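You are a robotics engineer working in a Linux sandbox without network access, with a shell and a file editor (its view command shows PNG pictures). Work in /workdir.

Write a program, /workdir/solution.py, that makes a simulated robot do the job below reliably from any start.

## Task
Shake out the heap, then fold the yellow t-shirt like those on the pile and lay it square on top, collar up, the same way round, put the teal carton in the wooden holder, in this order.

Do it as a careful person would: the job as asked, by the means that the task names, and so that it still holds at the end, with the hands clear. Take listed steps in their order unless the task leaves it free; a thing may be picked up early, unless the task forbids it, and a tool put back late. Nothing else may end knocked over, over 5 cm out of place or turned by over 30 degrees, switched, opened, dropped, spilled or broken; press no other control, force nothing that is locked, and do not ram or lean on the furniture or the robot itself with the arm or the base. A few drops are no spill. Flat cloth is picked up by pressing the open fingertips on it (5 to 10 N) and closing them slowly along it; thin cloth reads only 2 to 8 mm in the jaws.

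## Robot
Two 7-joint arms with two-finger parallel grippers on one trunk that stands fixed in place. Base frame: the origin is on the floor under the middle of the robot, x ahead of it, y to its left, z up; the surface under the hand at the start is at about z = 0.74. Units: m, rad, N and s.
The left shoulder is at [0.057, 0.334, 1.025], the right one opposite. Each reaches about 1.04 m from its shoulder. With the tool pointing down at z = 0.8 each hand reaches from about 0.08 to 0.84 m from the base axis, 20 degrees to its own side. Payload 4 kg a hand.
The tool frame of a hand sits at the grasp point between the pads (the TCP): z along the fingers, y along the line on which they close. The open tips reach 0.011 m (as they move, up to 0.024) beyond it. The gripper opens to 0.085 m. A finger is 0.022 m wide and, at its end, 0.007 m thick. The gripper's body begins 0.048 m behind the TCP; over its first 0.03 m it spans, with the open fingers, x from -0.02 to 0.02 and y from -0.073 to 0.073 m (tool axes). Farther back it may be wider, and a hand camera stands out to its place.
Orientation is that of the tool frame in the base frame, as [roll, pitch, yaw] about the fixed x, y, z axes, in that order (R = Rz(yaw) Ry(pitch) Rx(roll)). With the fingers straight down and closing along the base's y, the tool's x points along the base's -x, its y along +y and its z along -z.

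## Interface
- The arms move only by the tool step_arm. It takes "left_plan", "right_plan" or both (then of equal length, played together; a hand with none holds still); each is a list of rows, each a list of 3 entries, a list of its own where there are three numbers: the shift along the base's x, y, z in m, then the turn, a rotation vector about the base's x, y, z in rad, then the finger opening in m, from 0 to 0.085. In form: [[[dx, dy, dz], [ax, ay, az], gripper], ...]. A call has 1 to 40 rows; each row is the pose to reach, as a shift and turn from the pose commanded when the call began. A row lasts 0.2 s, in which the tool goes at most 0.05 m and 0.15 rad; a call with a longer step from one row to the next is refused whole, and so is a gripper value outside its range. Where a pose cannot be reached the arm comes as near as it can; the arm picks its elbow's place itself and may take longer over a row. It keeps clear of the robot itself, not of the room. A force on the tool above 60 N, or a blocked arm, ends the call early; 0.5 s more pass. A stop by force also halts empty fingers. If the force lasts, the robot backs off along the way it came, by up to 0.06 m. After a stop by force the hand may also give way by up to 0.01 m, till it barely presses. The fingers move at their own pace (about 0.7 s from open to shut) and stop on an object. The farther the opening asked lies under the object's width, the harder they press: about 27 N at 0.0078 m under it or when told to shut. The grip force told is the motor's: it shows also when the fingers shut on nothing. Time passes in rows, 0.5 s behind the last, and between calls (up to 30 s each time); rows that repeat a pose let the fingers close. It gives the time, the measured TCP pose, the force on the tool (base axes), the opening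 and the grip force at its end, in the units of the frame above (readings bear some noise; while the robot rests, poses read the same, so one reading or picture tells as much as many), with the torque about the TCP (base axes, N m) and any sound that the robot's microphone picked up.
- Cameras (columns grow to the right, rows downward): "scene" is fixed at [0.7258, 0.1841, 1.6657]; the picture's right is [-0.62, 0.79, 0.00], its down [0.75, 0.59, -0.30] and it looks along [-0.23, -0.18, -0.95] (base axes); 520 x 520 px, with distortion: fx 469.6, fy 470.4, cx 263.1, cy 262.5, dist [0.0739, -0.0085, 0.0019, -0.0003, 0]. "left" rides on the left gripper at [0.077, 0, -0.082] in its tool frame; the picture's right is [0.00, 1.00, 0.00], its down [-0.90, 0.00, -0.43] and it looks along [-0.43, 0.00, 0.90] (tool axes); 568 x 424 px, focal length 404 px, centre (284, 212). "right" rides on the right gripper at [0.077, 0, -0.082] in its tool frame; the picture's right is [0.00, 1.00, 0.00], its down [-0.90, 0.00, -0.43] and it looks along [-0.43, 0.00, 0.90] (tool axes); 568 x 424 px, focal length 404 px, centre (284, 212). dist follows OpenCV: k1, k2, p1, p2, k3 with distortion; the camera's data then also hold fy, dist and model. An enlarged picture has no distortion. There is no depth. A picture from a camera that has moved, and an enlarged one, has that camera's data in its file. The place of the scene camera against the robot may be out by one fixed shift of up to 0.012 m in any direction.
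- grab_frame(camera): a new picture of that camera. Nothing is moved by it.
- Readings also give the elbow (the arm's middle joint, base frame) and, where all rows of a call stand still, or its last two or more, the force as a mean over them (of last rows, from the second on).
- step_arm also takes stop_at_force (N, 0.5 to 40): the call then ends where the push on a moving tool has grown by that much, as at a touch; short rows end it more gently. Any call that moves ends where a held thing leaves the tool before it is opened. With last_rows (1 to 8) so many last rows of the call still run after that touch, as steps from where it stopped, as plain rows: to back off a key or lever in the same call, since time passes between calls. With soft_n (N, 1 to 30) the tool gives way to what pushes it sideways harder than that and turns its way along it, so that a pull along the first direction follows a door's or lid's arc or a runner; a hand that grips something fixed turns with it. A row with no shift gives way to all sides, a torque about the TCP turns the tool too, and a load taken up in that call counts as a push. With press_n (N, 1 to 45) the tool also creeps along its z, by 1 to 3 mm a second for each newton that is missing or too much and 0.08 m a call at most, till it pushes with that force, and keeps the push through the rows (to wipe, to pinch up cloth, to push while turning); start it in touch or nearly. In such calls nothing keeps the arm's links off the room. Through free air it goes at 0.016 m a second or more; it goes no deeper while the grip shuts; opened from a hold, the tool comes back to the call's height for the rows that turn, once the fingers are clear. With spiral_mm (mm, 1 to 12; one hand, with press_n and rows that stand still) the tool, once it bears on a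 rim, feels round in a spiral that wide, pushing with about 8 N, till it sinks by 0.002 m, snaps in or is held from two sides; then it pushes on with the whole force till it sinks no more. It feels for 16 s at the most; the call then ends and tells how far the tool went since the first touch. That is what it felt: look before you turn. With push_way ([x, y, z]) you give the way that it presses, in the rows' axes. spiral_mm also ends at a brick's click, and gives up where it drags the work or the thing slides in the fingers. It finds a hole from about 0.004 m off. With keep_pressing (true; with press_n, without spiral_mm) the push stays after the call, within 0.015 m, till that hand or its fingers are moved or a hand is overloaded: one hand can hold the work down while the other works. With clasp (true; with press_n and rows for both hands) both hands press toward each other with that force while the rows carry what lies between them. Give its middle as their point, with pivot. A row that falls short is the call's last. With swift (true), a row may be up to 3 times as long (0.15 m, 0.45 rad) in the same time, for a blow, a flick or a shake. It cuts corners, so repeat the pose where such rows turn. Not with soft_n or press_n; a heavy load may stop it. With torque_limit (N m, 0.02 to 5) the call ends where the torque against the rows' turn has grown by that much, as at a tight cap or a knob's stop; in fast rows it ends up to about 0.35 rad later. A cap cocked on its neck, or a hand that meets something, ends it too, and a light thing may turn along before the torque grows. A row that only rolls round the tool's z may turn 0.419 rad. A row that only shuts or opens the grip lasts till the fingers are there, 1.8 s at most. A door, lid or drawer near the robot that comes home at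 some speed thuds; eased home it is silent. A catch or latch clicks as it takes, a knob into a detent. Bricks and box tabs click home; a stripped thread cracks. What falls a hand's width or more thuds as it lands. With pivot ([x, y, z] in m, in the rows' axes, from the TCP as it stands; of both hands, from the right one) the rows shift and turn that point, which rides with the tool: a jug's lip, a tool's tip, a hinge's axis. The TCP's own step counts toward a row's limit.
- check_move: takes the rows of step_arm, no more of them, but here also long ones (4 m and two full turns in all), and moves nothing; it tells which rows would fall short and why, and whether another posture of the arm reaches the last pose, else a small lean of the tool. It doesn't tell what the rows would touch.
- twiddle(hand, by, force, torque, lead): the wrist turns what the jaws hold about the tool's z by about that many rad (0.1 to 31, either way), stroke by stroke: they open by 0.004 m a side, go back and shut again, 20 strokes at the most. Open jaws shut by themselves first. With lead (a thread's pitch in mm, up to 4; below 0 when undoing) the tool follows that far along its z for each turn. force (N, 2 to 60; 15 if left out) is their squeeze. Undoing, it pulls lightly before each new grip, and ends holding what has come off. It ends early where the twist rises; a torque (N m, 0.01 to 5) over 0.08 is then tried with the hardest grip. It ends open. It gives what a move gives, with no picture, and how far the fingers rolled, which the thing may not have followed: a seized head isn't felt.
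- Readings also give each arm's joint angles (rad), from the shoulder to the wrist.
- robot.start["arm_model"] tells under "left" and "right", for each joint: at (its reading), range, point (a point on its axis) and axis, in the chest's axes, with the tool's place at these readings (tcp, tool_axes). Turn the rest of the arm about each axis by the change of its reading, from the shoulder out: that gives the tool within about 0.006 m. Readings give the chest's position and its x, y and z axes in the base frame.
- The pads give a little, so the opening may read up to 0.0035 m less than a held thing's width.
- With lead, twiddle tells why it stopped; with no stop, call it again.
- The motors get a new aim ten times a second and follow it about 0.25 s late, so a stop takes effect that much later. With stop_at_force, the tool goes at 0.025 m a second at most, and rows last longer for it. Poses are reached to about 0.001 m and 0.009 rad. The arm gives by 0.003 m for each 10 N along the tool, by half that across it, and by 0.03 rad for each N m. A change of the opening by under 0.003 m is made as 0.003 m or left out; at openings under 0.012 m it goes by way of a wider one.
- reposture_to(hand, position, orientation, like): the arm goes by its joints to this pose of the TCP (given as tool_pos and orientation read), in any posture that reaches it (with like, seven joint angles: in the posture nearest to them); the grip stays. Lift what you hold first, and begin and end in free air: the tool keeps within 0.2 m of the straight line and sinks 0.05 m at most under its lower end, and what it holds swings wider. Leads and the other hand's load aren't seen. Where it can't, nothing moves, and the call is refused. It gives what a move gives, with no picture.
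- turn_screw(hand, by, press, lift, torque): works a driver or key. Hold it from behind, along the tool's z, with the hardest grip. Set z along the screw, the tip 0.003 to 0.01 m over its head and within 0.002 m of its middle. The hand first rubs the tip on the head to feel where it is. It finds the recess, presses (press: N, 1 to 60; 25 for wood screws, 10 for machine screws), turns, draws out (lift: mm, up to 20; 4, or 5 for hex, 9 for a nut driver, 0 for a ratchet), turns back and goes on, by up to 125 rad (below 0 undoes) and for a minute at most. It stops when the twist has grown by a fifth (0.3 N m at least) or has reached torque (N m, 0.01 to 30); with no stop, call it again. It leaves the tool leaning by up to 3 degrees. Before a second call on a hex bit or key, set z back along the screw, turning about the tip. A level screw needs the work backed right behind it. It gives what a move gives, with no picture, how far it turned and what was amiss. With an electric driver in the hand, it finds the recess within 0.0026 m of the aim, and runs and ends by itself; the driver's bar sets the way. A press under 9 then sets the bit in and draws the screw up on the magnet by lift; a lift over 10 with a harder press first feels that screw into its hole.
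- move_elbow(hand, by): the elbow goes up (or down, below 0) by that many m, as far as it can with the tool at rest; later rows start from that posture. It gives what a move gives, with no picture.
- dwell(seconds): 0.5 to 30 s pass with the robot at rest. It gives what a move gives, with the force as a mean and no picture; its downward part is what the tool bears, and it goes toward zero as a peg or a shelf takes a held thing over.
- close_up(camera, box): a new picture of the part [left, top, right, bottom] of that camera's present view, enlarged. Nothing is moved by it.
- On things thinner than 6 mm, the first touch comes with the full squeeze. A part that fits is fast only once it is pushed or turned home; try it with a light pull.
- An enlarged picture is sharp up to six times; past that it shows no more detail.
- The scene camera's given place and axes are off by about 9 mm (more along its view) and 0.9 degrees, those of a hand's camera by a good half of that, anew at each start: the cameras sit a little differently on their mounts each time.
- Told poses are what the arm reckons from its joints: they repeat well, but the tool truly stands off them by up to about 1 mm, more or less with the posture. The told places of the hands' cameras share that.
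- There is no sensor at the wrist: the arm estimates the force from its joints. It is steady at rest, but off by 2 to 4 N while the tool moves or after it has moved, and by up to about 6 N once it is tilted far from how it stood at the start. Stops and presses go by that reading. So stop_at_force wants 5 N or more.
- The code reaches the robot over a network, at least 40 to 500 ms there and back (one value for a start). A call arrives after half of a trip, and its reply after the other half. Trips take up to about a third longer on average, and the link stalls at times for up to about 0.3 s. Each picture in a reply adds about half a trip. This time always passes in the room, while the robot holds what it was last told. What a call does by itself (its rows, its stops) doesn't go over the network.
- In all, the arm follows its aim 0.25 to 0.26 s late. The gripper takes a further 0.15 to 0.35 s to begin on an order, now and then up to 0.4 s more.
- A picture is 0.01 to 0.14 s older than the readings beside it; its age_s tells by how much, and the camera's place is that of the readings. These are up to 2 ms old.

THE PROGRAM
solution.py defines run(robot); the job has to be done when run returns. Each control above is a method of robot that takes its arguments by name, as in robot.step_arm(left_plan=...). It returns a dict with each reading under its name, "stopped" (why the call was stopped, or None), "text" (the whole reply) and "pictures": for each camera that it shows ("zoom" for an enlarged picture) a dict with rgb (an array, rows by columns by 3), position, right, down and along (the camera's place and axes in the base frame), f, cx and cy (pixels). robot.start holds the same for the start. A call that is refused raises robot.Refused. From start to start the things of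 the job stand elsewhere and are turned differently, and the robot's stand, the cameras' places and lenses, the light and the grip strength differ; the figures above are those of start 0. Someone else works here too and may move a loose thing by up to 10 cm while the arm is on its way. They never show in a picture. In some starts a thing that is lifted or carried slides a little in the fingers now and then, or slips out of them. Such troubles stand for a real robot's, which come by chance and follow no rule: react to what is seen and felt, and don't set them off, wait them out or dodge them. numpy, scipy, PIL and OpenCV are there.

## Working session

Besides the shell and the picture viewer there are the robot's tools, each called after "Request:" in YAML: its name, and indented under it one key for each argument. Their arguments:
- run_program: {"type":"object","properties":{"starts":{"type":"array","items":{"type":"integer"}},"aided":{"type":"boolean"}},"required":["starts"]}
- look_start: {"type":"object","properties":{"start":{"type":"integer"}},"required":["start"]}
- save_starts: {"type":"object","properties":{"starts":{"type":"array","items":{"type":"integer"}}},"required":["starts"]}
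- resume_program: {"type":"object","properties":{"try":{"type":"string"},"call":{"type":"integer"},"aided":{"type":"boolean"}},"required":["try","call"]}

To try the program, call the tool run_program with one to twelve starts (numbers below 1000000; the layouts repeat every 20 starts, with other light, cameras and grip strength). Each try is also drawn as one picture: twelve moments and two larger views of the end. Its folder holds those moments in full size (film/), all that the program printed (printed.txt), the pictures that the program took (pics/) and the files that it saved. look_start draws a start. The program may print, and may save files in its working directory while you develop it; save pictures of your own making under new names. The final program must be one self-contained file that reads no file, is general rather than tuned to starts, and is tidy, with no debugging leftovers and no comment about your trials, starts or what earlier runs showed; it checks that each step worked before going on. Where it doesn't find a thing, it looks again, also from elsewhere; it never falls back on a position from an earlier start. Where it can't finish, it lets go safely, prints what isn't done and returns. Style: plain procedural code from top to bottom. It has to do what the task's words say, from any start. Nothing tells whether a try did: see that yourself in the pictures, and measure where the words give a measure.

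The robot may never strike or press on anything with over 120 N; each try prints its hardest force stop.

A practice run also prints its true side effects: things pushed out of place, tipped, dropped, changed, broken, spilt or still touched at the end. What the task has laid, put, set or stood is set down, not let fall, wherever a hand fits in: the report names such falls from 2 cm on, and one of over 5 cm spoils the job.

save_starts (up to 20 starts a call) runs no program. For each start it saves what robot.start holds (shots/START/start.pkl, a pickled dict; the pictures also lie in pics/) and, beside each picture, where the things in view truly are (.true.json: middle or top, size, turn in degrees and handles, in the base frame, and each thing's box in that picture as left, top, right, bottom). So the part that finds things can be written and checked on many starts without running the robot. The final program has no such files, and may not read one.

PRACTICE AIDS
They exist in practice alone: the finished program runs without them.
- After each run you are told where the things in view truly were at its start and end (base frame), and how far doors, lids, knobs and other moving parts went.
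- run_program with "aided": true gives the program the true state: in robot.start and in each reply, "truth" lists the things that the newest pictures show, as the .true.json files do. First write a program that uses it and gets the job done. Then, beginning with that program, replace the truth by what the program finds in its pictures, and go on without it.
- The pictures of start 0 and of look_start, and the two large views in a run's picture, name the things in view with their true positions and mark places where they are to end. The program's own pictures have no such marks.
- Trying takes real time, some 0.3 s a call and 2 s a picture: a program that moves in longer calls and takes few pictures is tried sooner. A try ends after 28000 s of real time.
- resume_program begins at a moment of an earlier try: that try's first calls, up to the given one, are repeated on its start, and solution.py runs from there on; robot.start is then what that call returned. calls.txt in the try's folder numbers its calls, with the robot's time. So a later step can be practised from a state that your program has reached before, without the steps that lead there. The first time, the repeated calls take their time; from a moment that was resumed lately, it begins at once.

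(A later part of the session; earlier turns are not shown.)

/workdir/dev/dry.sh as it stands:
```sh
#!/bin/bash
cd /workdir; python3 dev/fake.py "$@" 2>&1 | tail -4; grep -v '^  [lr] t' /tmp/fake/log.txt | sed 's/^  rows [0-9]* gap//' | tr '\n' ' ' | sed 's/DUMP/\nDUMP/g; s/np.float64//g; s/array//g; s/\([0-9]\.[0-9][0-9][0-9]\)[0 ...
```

Request:
run_program:
  starts: [0,1,2,3,5,6,7,8,9,10,11,12]
  aided: true

```text
start 0: the program ran to its end; ended at 874 s after 294 calls; force stops 0; side effects: none; picture: runs/030_start0/film.png
truly, at the start (base frame, m): yellow t-shirt middle [0.678, 0.07, 0.775], its own corners (two of the hem, then the upper outer ends) [[0.722, 0.063, 0.741], [0.672, 0.043, 0.742], [0.562, 0.061, 0.741], [0.718, 0.128, 0.741]], the middle of its top edge [0.649, 0.071, 0.796], 18% lying open; teal carton middle [0.574, 0.291, 0.763], turned -92.0 degrees; wooden holder top [0.719, 0.277, 0.753], turned -96.0 degrees; folded yellow t-shirt middle [0.66, 0.446, 0.78], turned -95.0 degrees; pile board middle [0.661, 0.405, 0.753], turned -96.0 degrees; folded yellow t-shirt middle [0.67, 0.445, 0.759], turned -97.0 degrees
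truly, at the end (base frame, m): yellow t-shirt middle [0.61, -0.087, 0.75], its own corners (two of the hem, then the upper outer ends) [[0.521, -0.249, 0.748], [0.787, -0.125, 0.742], [0.579, 0.155, 0.745], [0.575, -0.291, 0.741]], the middle of its top edge [0.48, -0.066, 0.742], 59% lying open; teal carton middle [0.721, 0.277, 0.767], turned -97.0 degrees; wooden holder top [0.719, 0.277, 0.753], turned -96.0 degrees; folded yellow t-shirt middle [0.66, 0.446, 0.78], turned -95.0 degrees; pile board middle [0.661, 0.405, 0.753], turned -96.0 degrees; folded yellow t-shirt middle [0.67, 0.445, 0.759], turned -97.0 degrees
shirt failed

start 1: the program ran to its end; ended at 864 s after 312 calls; force stops 0; side effects: none; picture: runs/030_start1/film.png
truly, at the start (base frame, m): yellow t-shirt middle [0.652, 0.07, 0.775], its own corners (two of the hem, then the upper outer ends) [[0.608, 0.077, 0.741], [0.658, 0.097, 0.742], [0.767, 0.08, 0.741], [0.612, 0.012, 0.741]], the middle of its top edge [0.681, 0.069, 0.796], 18% lying open; teal carton middle [0.565, 0.307, 0.763], turned -107.0 degrees; wooden holder top [0.7, 0.256, 0.753], turned -111.0 degrees
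truly, at the end (base frame, m): yellow t-shirt middle [0.663, -0.066, 0.744], its own corners (two of the hem, then the upper outer ends) [[0.886, -0.227, 0.755], [0.892, 0.084, 0.748], [0.566, 0.149, 0.741], [0.561, -0.269, 0.741]], the middle of its top edge [0.469, -0.062, 0.742], 94% lying open; teal carton middle [0.7, 0.257, 0.767], turned -111.0 degrees; wooden holder top [0.7, 0.256, 0.753], turned -111.0 degrees; folded yellow t-shirt middle [0.688, 0.434, 0.78], turned -110.0 degrees; pile board middle [0.678, 0.395, 0.753], turned -111.0 degrees; folded yellow t-shirt middle [0.697, 0.437, 0.759], turned -112.0 degrees
shirt failed

start 2: the program ran to its end; ended at 837 s after 291 calls; force stops 0; side effects: none; picture: runs/030_start2/film.png
truly, at the start (base frame, m): yellow t-shirt middle [0.652, 0.07, 0.775], its own corners (two of the hem, then the upper outer ends) [[0.608, 0.077, 0.741], [0.658, 0.097, 0.742], [0.767, 0.08, 0.741], [0.612, 0.012, 0.741]], the middle of its top edge [0.681, 0.069, 0.796], 18% lying open; teal carton middle [0.541, 0.266, 0.763], turned -91.0 degrees; wooden holder top [0.685, 0.253, 0.753], turned -95.0 degrees; folded yellow t-shirt middle [0.624, 0.421, 0.78], turned -94.0 degrees; pile board middle [0.626, 0.381, 0.753], turned -95.0 degrees; folded yellow t-shirt middle [0.634, 0.421, 0.759], turned -96.0 degrees
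truly, at the end (base frame, m): yellow t-shirt middle [0.668, -0.07, 0.744], its own corners (two of the hem, then the upper outer ends) [[0.892, -0.228, 0.757], [0.889, 0.064, 0.746], [0.58, 0.112, 0.741], [0.575, -0.247, 0.741]], the middle of its top edge [0.477, -0.064, 0.742], 92% lying open; teal carton middle [0.685, 0.254, 0.767], turned -95.0 degrees; wooden holder top [0.685, 0.253, 0.753], turned -95.0 degrees; folded yellow t-shirt middle [0.624, 0.421, 0.78], turned -94.0 degrees; folded yellow t-shirt middle [0.634, 0.421, 0.759], turned -96.0 degrees; pile board middle [0.626, 0.381, 0.753], turned -95.0 degrees
shirt failed

start 3: the program ran to its end; ended at 867 s after 316 calls; force stops 0; side effects: none; picture: runs/030_start3/film.png
truly, at the start (base frame, m): yellow t-shirt middle [0.678, 0.071, 0.775], its own corners (two of the hem, then the upper outer ends) [[0.722, 0.063, 0.741], [0.672, 0.044, 0.742], [0.562, 0.061, 0.741], [0.718, 0.128, 0.741]], the middle of its top edge [0.649, 0.071, 0.796], 18% lying open; teal carton middle [0.568, 0.317, 0.763], turned -102.0 degrees; wooden holder top [0.707, 0.276, 0.753], turned -106.0 degrees; folded yellow t-shirt middle [0.68, 0.453, 0.78], turned -105.0 degrees; pile board middle [0.673, 0.413, 0.753], turned -106.0 degrees; folded yellow t-shirt middle [0.689, 0.453, 0.759], turned -107.0 degrees
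truly, at the end (base frame, m): yellow t-shirt middle [0.656, -0.067, 0.746], its own corners (two of the hem, then the upper outer ends) [[0.869, -0.236, 0.749], [0.88, 0.063, 0.75], [0.578, 0.099, 0.741], [0.553, -0.234, 0.756]], the middle of its top edge [0.487, -0.055, 0.742], 87% lying open; teal carton middle [0.708, 0.276, 0.767], turned -107.0 degrees; wooden holder top [0.707, 0.276, 0.753], turned -106.0 degrees; folded yellow t-shirt middle [0.68, 0.453, 0.78], turned -105.0 degrees; pile board middle [0.673, 0.413, 0.753], turned -106.0 degrees; folded yellow t-shirt middle [0.689, 0.453, 0.759], turned -107.0 degrees
shirt failed

start 5: the program ran to its end; ended at 844 s after 314 calls; force stops 0; side effects: none; picture: runs/030_start5/film.png
truly, at the start (base frame, m): yellow t-shirt middle [0.674, 0.067, 0.772], its own corners (two of the hem, then the upper outer ends) [[0.67, 0.146, 0.741], [0.679, 0.074, 0.741], [0.576, 0.018, 0.741], [0.751, 0.122, 0.741]], the middle of its top edge [0.652, -0.017, 0.745], 20% lying open; teal carton middle [0.578, 0.292, 0.763], turned -93.0 degrees; wooden holder top [0.722, 0.274, 0.753], turned -97.0 degrees; folded yellow t-shirt middle [0.668, 0.444, 0.78], turned -96.0 degrees; pile board middle [0.668, 0.404, 0.753], turned -97.0 degrees; folded yellow t-shirt middle [0.678, 0.442, 0.759], turned -98.0 degrees
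truly, at the end (base frame, m): yellow t-shirt middle [0.656, -0.061, 0.744], its own corners (two of the hem, then the upper outer ends) [[0.89, -0.21, 0.746], [0.876, 0.107, 0.75], [0.56, 0.099, 0.745], [0.552, -0.254, 0.742]], the middle of its top edge [0.465, -0.072, 0.742], 94% lying open; teal carton middle [0.725, 0.275, 0.767], turned -100.0 degrees; wooden holder top [0.722, 0.274, 0.753], turned -97.0 degrees; folded yellow t-shirt middle [0.668, 0.444, 0.78], turned -96.0 degrees; pile board middle [0.668, 0.404, 0.753], turned -97.0 degrees; folded yellow t-shirt middle [0.678, 0.442, 0.759], turned -98.0 degrees
shirt failed

start 6: the program ran to its end; ended at 777 s after 267 calls; force stops 0; side effects: none; picture: runs/030_start6/film.png
truly, at the start (base frame, m): yellow t-shirt middle [0.656, 0.073, 0.772], its own corners (two of the hem, then the upper outer ends) [[0.66, -0.006, 0.741], [0.651, 0.066, 0.741], [0.754, 0.122, 0.741], [0.579, 0.018, 0.741]], the middle of its top edge [0.678, 0.157, 0.745], 20% lying open; teal carton middle [0.546, 0.291, 0.763], turned -92.0 degrees; wooden holder top [0.69, 0.276, 0.753], turned -96.0 degrees; folded yellow t-shirt middle [0.632, 0.445, 0.78], turned -95.0 degrees; pile board middle [0.633, 0.404, 0.753], turned -96.0 degrees; folded yellow t-shirt middle [0.642, 0.444, 0.759], turned -97.0 degrees
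truly, at the end (base frame, m): yellow t-shirt middle [0.636, 0.442, 0.803], its own corners (two of the hem, then the upper outer ends) [[0.691, 0.469, 0.799], [0.671, 0.4, 0.808], [0.701, 0.468, 0.797], [0.677, 0.419, 0.8]], the middle of its top edge [0.753, 0.448, 0.781], 30% lying open; teal carton middle [0.69, 0.275, 0.767], turned -96.0 degrees; wooden holder top [0.69, 0.276, 0.753], turned -96.0 degrees; folded yellow t-shirt middle [0.632, 0.446, 0.78], turned -95.0 degrees; pile board middle [0.633, 0.404, 0.753], turned -96.0 degrees; folded yellow t-shirt middle [0.642, 0.444, 0.759], turned -97.0 degrees

start 7: the program ran to its end; ended at 874 s after 300 calls; force stops 0; side effects: none; picture: runs/030_start7/film.png
truly, at the start (base frame, m): yellow t-shirt middle [0.674, 0.067, 0.772], its own corners (two of the hem, then the upper outer ends) [[0.67, 0.146, 0.741], [0.679, 0.074, 0.741], [0.576, 0.018, 0.741], [0.751, 0.122, 0.741]], the middle of its top edge [0.652, -0.017, 0.745], 20% lying open; teal carton middle [0.542, 0.255, 0.763], turned -87.0 degrees; wooden holder top [0.687, 0.251, 0.753], turned -91.0 degrees; folded yellow t-shirt middle [0.616, 0.415, 0.78], turned -90.0 degrees; pile board middle [0.62, 0.375, 0.753], turned -91.0 degrees; folded yellow t-shirt middle [0.626, 0.418, 0.759], turned -93.0 degrees
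truly, at the end (base frame, m): yellow t-shirt middle [0.653, -0.02, 0.745], its own corners (two of the hem, then the upper outer ends) [[0.506, -0.251, 0.742], [0.81, -0.235, 0.753], [0.882, 0.104, 0.748], [0.533, 0.067, 0.741]], the middle of its top edge [0.631, 0.178, 0.742], 89% lying open; teal carton middle [0.688, 0.251, 0.767], turned -91.0 degrees; wooden holder top [0.687, 0.251, 0.753], turned -91.0 degrees; folded yellow t-shirt middle [0.616, 0.415, 0.78], turned -90.0 degrees; folded yellow t-shirt middle [0.626, 0.418, 0.759], turned -93.0 degrees; pile board middle [0.62, 0.375, 0.753], turned -91.0 degrees
shirt failed

start 8: the program ran to its end; ended at 932 s after 318 calls; force stops 0; side effects: none; picture: runs/030_start8/film.png
truly, at the start (base frame, m): yellow t-shirt middle [0.674, 0.067, 0.772], its own corners (two of the hem, then the upper outer ends) [[0.67, 0.146, 0.741], [0.679, 0.074, 0.741], [0.576, 0.018, 0.741], [0.751, 0.122, 0.741]], the middle of its top edge [0.652, -0.017, 0.745], 20% lying open; teal carton middle [0.571, 0.261, 0.763], turned -82.0 degrees; wooden holder top [0.715, 0.271, 0.753], turned -86.0 degrees; folded yellow t-shirt middle [0.629, 0.428, 0.78], turned -85.0 degrees; pile board middle [0.637, 0.388, 0.753], turned -86.0 degrees; folded yellow t-shirt middle [0.641, 0.435, 0.759], turned -87.0 degrees
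truly, at the end (base frame, m): yellow t-shirt middle [0.727, -0.073, 0.744], its own corners (two of the hem, then the upper outer ends) [[0.518, 0.051, 0.747], [0.517, -0.215, 0.76], [0.819, -0.303, 0.742], [0.857, 0.101, 0.766]], the middle of its top edge [0.915, -0.072, 0.743], 92% lying open; teal carton middle [0.716, 0.274, 0.767], turned -86.0 degrees; wooden holder top [0.715, 0.271, 0.753], turned -86.0 degrees; folded yellow t-shirt middle [0.628, 0.428, 0.78], turned -85.0 degrees; folded yellow t-shirt middle [0.64, 0.436, 0.759], turned -87.0 degrees; pile board middle [0.636, 0.388, 0.753], turned -86.0 degrees
shirt failed

start 9: the program ran to its end; ended at 757 s after 299 calls; force stops 0; side effects: none; picture: runs/030_start9/film.png
truly, at the start (base frame, m): yellow t-shirt middle [0.674, 0.067, 0.772], its own corners (two of the hem, then the upper outer ends) [[0.67, 0.146, 0.741], [0.679, 0.074, 0.741], [0.576, 0.018, 0.741], [0.751, 0.122, 0.741]], the middle of its top edge [0.652, -0.017, 0.745], 20% lying open; teal carton middle [0.552, 0.285, 0.763], turned -85.0 degrees; wooden holder top [0.697, 0.287, 0.753], turned -89.0 degrees; pile board middle [0.626, 0.408, 0.753], turned -89.0 degrees; folded yellow t-shirt middle [0.62, 0.448, 0.78], turned -88.0 degrees; folded yellow t-shirt middle [0.63, 0.453, 0.759], turned -91.0 degrees
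truly, at the end (base frame, m): yellow t-shirt middle [0.622, 0.452, 0.804], its own corners (two of the hem, then the upper outer ends) [[0.686, 0.473, 0.799], [0.676, 0.422, 0.805], [0.663, 0.474, 0.799], [0.659, 0.415, 0.812]], the middle of its top edge [0.734, 0.463, 0.79], 28% lying open; teal carton middle [0.697, 0.286, 0.767], turned -89.0 degrees; wooden holder top [0.697, 0.287, 0.753], turned -89.0 degrees; folded yellow t-shirt middle [0.62, 0.448, 0.78], turned -88.0 degrees; folded yellow t-shirt middle [0.63, 0.453, 0.759], turned -91.0 degrees; pile board middle [0.626, 0.408, 0.753], turned -89.0 degrees

start 10: the program ran to its end; ended at 852 s after 278 calls; force stops 0; side effects: none; picture: runs/030_start10/film.png
truly, at the start (base frame, m): yellow t-shirt middle [0.674, 0.067, 0.772], its own corners (two of the hem, then the upper outer ends) [[0.67, 0.146, 0.741], [0.679, 0.074, 0.741], [0.576, 0.018, 0.741], [0.751, 0.122, 0.741]], the middle of its top edge [0.652, -0.017, 0.745], 20% lying open; teal carton middle [0.542, 0.281, 0.763], turned -91.0 degrees; wooden holder top [0.687, 0.27, 0.753], turned -95.0 degrees; folded yellow t-shirt middle [0.625, 0.437, 0.78], turned -93.0 degrees; pile board middle [0.627, 0.397, 0.753], turned -95.0 degrees; folded yellow t-shirt middle [0.635, 0.437, 0.759], turned -96.0 degrees
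truly, at the end (base frame, m): yellow t-shirt middle [0.665, -0.069, 0.744], its own corners (two of the hem, then the upper outer ends) [[0.885, -0.229, 0.748], [0.895, 0.074, 0.749], [0.582, 0.114, 0.741], [0.548, -0.297, 0.75]], the middle of its top edge [0.476, -0.062, 0.742], 93% lying open; teal carton middle [0.687, 0.27, 0.767], turned -95.0 degrees; wooden holder top [0.687, 0.27, 0.753], turned -95.0 degrees; folded yellow t-shirt middle [0.625, 0.437, 0.78], turned -93.0 degrees; folded yellow t-shirt middle [0.635, 0.437, 0.759], turned -96.0 degrees; pile board middle [0.627, 0.397, 0.753], turned -95.0 degrees
shirt failed

start 11: the program ran to its end; ended at 859 s after 299 calls; force stops 0; side effects: none; picture: runs/030_start11/film.png
truly, at the start (base frame, m): yellow t-shirt middle [0.678, 0.07, 0.775], its own corners (two of the hem, then the upper outer ends) [[0.722, 0.063, 0.741], [0.672, 0.043, 0.742], [0.562, 0.061, 0.741], [0.718, 0.128, 0.741]], the middle of its top edge [0.649, 0.071, 0.796], 18% lying open; teal carton middle [0.54, 0.266, 0.763], turned -89.0 degrees; wooden holder top [0.685, 0.258, 0.753], turned -93.0 degrees; folded yellow t-shirt middle [0.619, 0.424, 0.78], turned -92.0 degrees; pile board middle [0.622, 0.384, 0.753], turned -93.0 degrees; folded yellow t-shirt middle [0.629, 0.425, 0.759], turned -95.0 degrees
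truly, at the end (base frame, m): yellow t-shirt middle [0.679, -0.106, 0.746], its own corners (two of the hem, then the upper outer ends) [[0.521, 0.084, 0.754], [0.791, 0.096, 0.742], [0.92, -0.12, 0.741], [0.511, -0.268, 0.767]], the middle of its top edge [0.719, -0.278, 0.742], 85% lying open; teal carton middle [0.687, 0.259, 0.767], turned -93.0 degrees; wooden holder top [0.685, 0.258, 0.753], turned -93.0 degrees; folded yellow t-shirt middle [0.619, 0.424, 0.78], turned -92.0 degrees; folded yellow t-shirt middle [0.629, 0.425, 0.759], turned -95.0 degrees; pile board middle [0.622, 0.384, 0.753], turned -93.0 degrees
shirt failed

start 12: the program ran to its end; ended at 841 s after 301 calls; force stops 0; side effects: none; picture: runs/030_start12/film.png
truly, at the start (base frame, m): yellow t-shirt middle [0.674, 0.067, 0.772], its own corners (two of the hem, then the upper outer ends) [[0.67, 0.146, 0.741], [0.679, 0.074, 0.741], [0.576, 0.018, 0.741], [0.751, 0.122, 0.741]], the middle of its top edge [0.652, -0.017, 0.745], 20% lying open; teal carton middle [0.544, 0.261, 0.763], turned -90.0 degrees; wooden holder top [0.689, 0.251, 0.753], turned -94.0 degrees; pile board middle [0.627, 0.378, 0.753], turned -94.0 degrees; folded yellow t-shirt middle [0.625, 0.418, 0.78], turned -93.0 degrees; folded yellow t-shirt middle [0.635, 0.419, 0.759], turned -95.0 degrees
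truly, at the end (base frame, m): yellow t-shirt middle [0.713, 0.05, 0.758], its own corners (two of the hem, then the upper outer ends) [[0.621, -0.039, 0.775], [0.699, 0.12, 0.798], [0.811, 0.162, 0.741], [0.554, -0.076, 0.75]], the middle of its top edge [0.773, -0.039, 0.742], 35% lying open; teal carton middle [0.69, 0.253, 0.767], turned -94.0 degrees; wooden holder top [0.689, 0.251, 0.753], turned -94.0 degrees; folded yellow t-shirt middle [0.625, 0.418, 0.78], turned -93.0 degrees; folded yellow t-shirt middle [0.635, 0.419, 0.759], turned -95.0 degrees; pile board middle [0.627, 0.378, 0.753], turned -94.0 degrees
shirt failed
```

```bash
cd /workdir; for s in 0 1 2 3 5 6 7 8 9 10 11 12; do echo "== $s"; grep -e DUMP -e MISHAP -e MISSED runs/030_start$s/log.txt | sed 's/DUMP [0-9]*_//; s/ {.*//; s/MISHAP \(.*\) [0-9.]*$/[\1]/' | tr '\n' ' '; echo; done
```

```text
== 0
pile lay_hull lay_hull lay_hull lay_side lay_sh lay_hull lay_wrong lay_side lay_hull lay_hull lay_side lay_side lay_sh lay_hull lay_hull lay_hull lay_wrong lay_wrong look look look 
== 1
pile lay_hull [the cloth slipped] lay_hull lay_hull lay_hull lay_wrong lay_hull lay_wrong lay_hull lay_wrong lay_hull lay_hull lay_wrong lay_wrong lay_wrong lay_wrong lay_wrong lay_wrong lay_wrong lay_wrong lay_wrong look look look 
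== 2
pile lay_hull MISSED lay_hull lay_hull lay_hull lay_wrong lay_wrong lay_wrong lay_wrong lay_wrong lay_wrong lay_wrong lay_wrong lay_wrong lay_wrong lay_wrong lay_wrong lay_wrong lay_wrong lay_wrong look look look 
== 3
pile lay_hull lay_hull lay_hull lay_wrong lay_hull lay_wrong lay_hull lay_wrong lay_wrong lay_wrong lay_wrong lay_wrong lay_wrong lay_wrong lay_wrong lay_wrong lay_wrong lay_wrong lay_wrong lay_wrong look look look 
== 5
pile lay_hull lay_hull lay_hull lay_hull lay_hull lay_hull lay_wrong lay_hull lay_wrong lay_wrong lay_wrong lay_wrong lay_wrong lay_wrong lay_wrong lay_wrong lay_wrong lay_wrong lay_wrong lay_wrong look look look 
== 6
pile lay_hull lay_hull lay_hull lay_side lay_sh lay_hull lay_hull lay_hull lay_sh lay_sh flat flip pull hem side side MISSED MISSED folded done look look look look look look look look 
== 7
pile lay_hull lay_hull lay_hull lay_side lay_hull lay_side lay_side lay_side lay_side lay_side lay_side lay_side lay_side lay_side lay_side lay_side lay_side lay_side lay_side look look look 
== 8
pile lay_hull lay_hull lay_hull lay_side lay_sh lay_hull lay_hull lay_sh lay_hull lay_sh lay_hull lay_sh lay_hull lay_sh lay_hull lay_sh lay_hull look look look look look look look look look look look look look look look look 
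== 9
pile lay_hull lay_hull lay_hull lay_hull lay_side lay_sh lay_hull lay_hull lay_sh lay_hull lay_sh lay_hull lay_sh lay_sh flat flip pull hem side side folded done look look look 
== 10
pile lay_hull lay_hull MISSED lay_hull MISSED lay_hull lay_hull lay_hull lay_hull lay_hull lay_hull [the cloth slipped] lay_hull lay_wrong lay_wrong lay_wrong lay_wrong lay_wrong lay_wrong lay_wrong lay_wrong lay_wrong look look look 
== 11
pile lay_hull lay_hull lay_side lay_sh lay_hull lay_hull lay_hull lay_hull lay_wrong MISSED lay_wrong [the cloth slipped] lay_hull lay_hull lay_sh lay_hull lay_hull lay_hull lay_hull lay_hull lay_hull look look look 
== 12
pile lay_hull lay_hull MISSED lay_hull lay_hull lay_side lay_side lay_side lay_side lay_side lay_side lay_side lay_side lay_side lay_hull lay_side lay_sh lay_hull lay_hull lay_hull look look look 
```

```bash
cd /workdir; python3 dev/grid.py 030 'lay_' 200 0,1,2,3; cp view/m.jpg view/m1.jpg; python3 dev/grid.py 030 'lay_' 200 5,7,8,12; cp view/m.jpg view/m2.jpg; python3 dev/grid.py 030 'lay_|flat|flip|pull|hem|side|folded|done' 200 6,9,10,11; cp view/m.jpg view/m3.jpg
```

```text
(no output)
```

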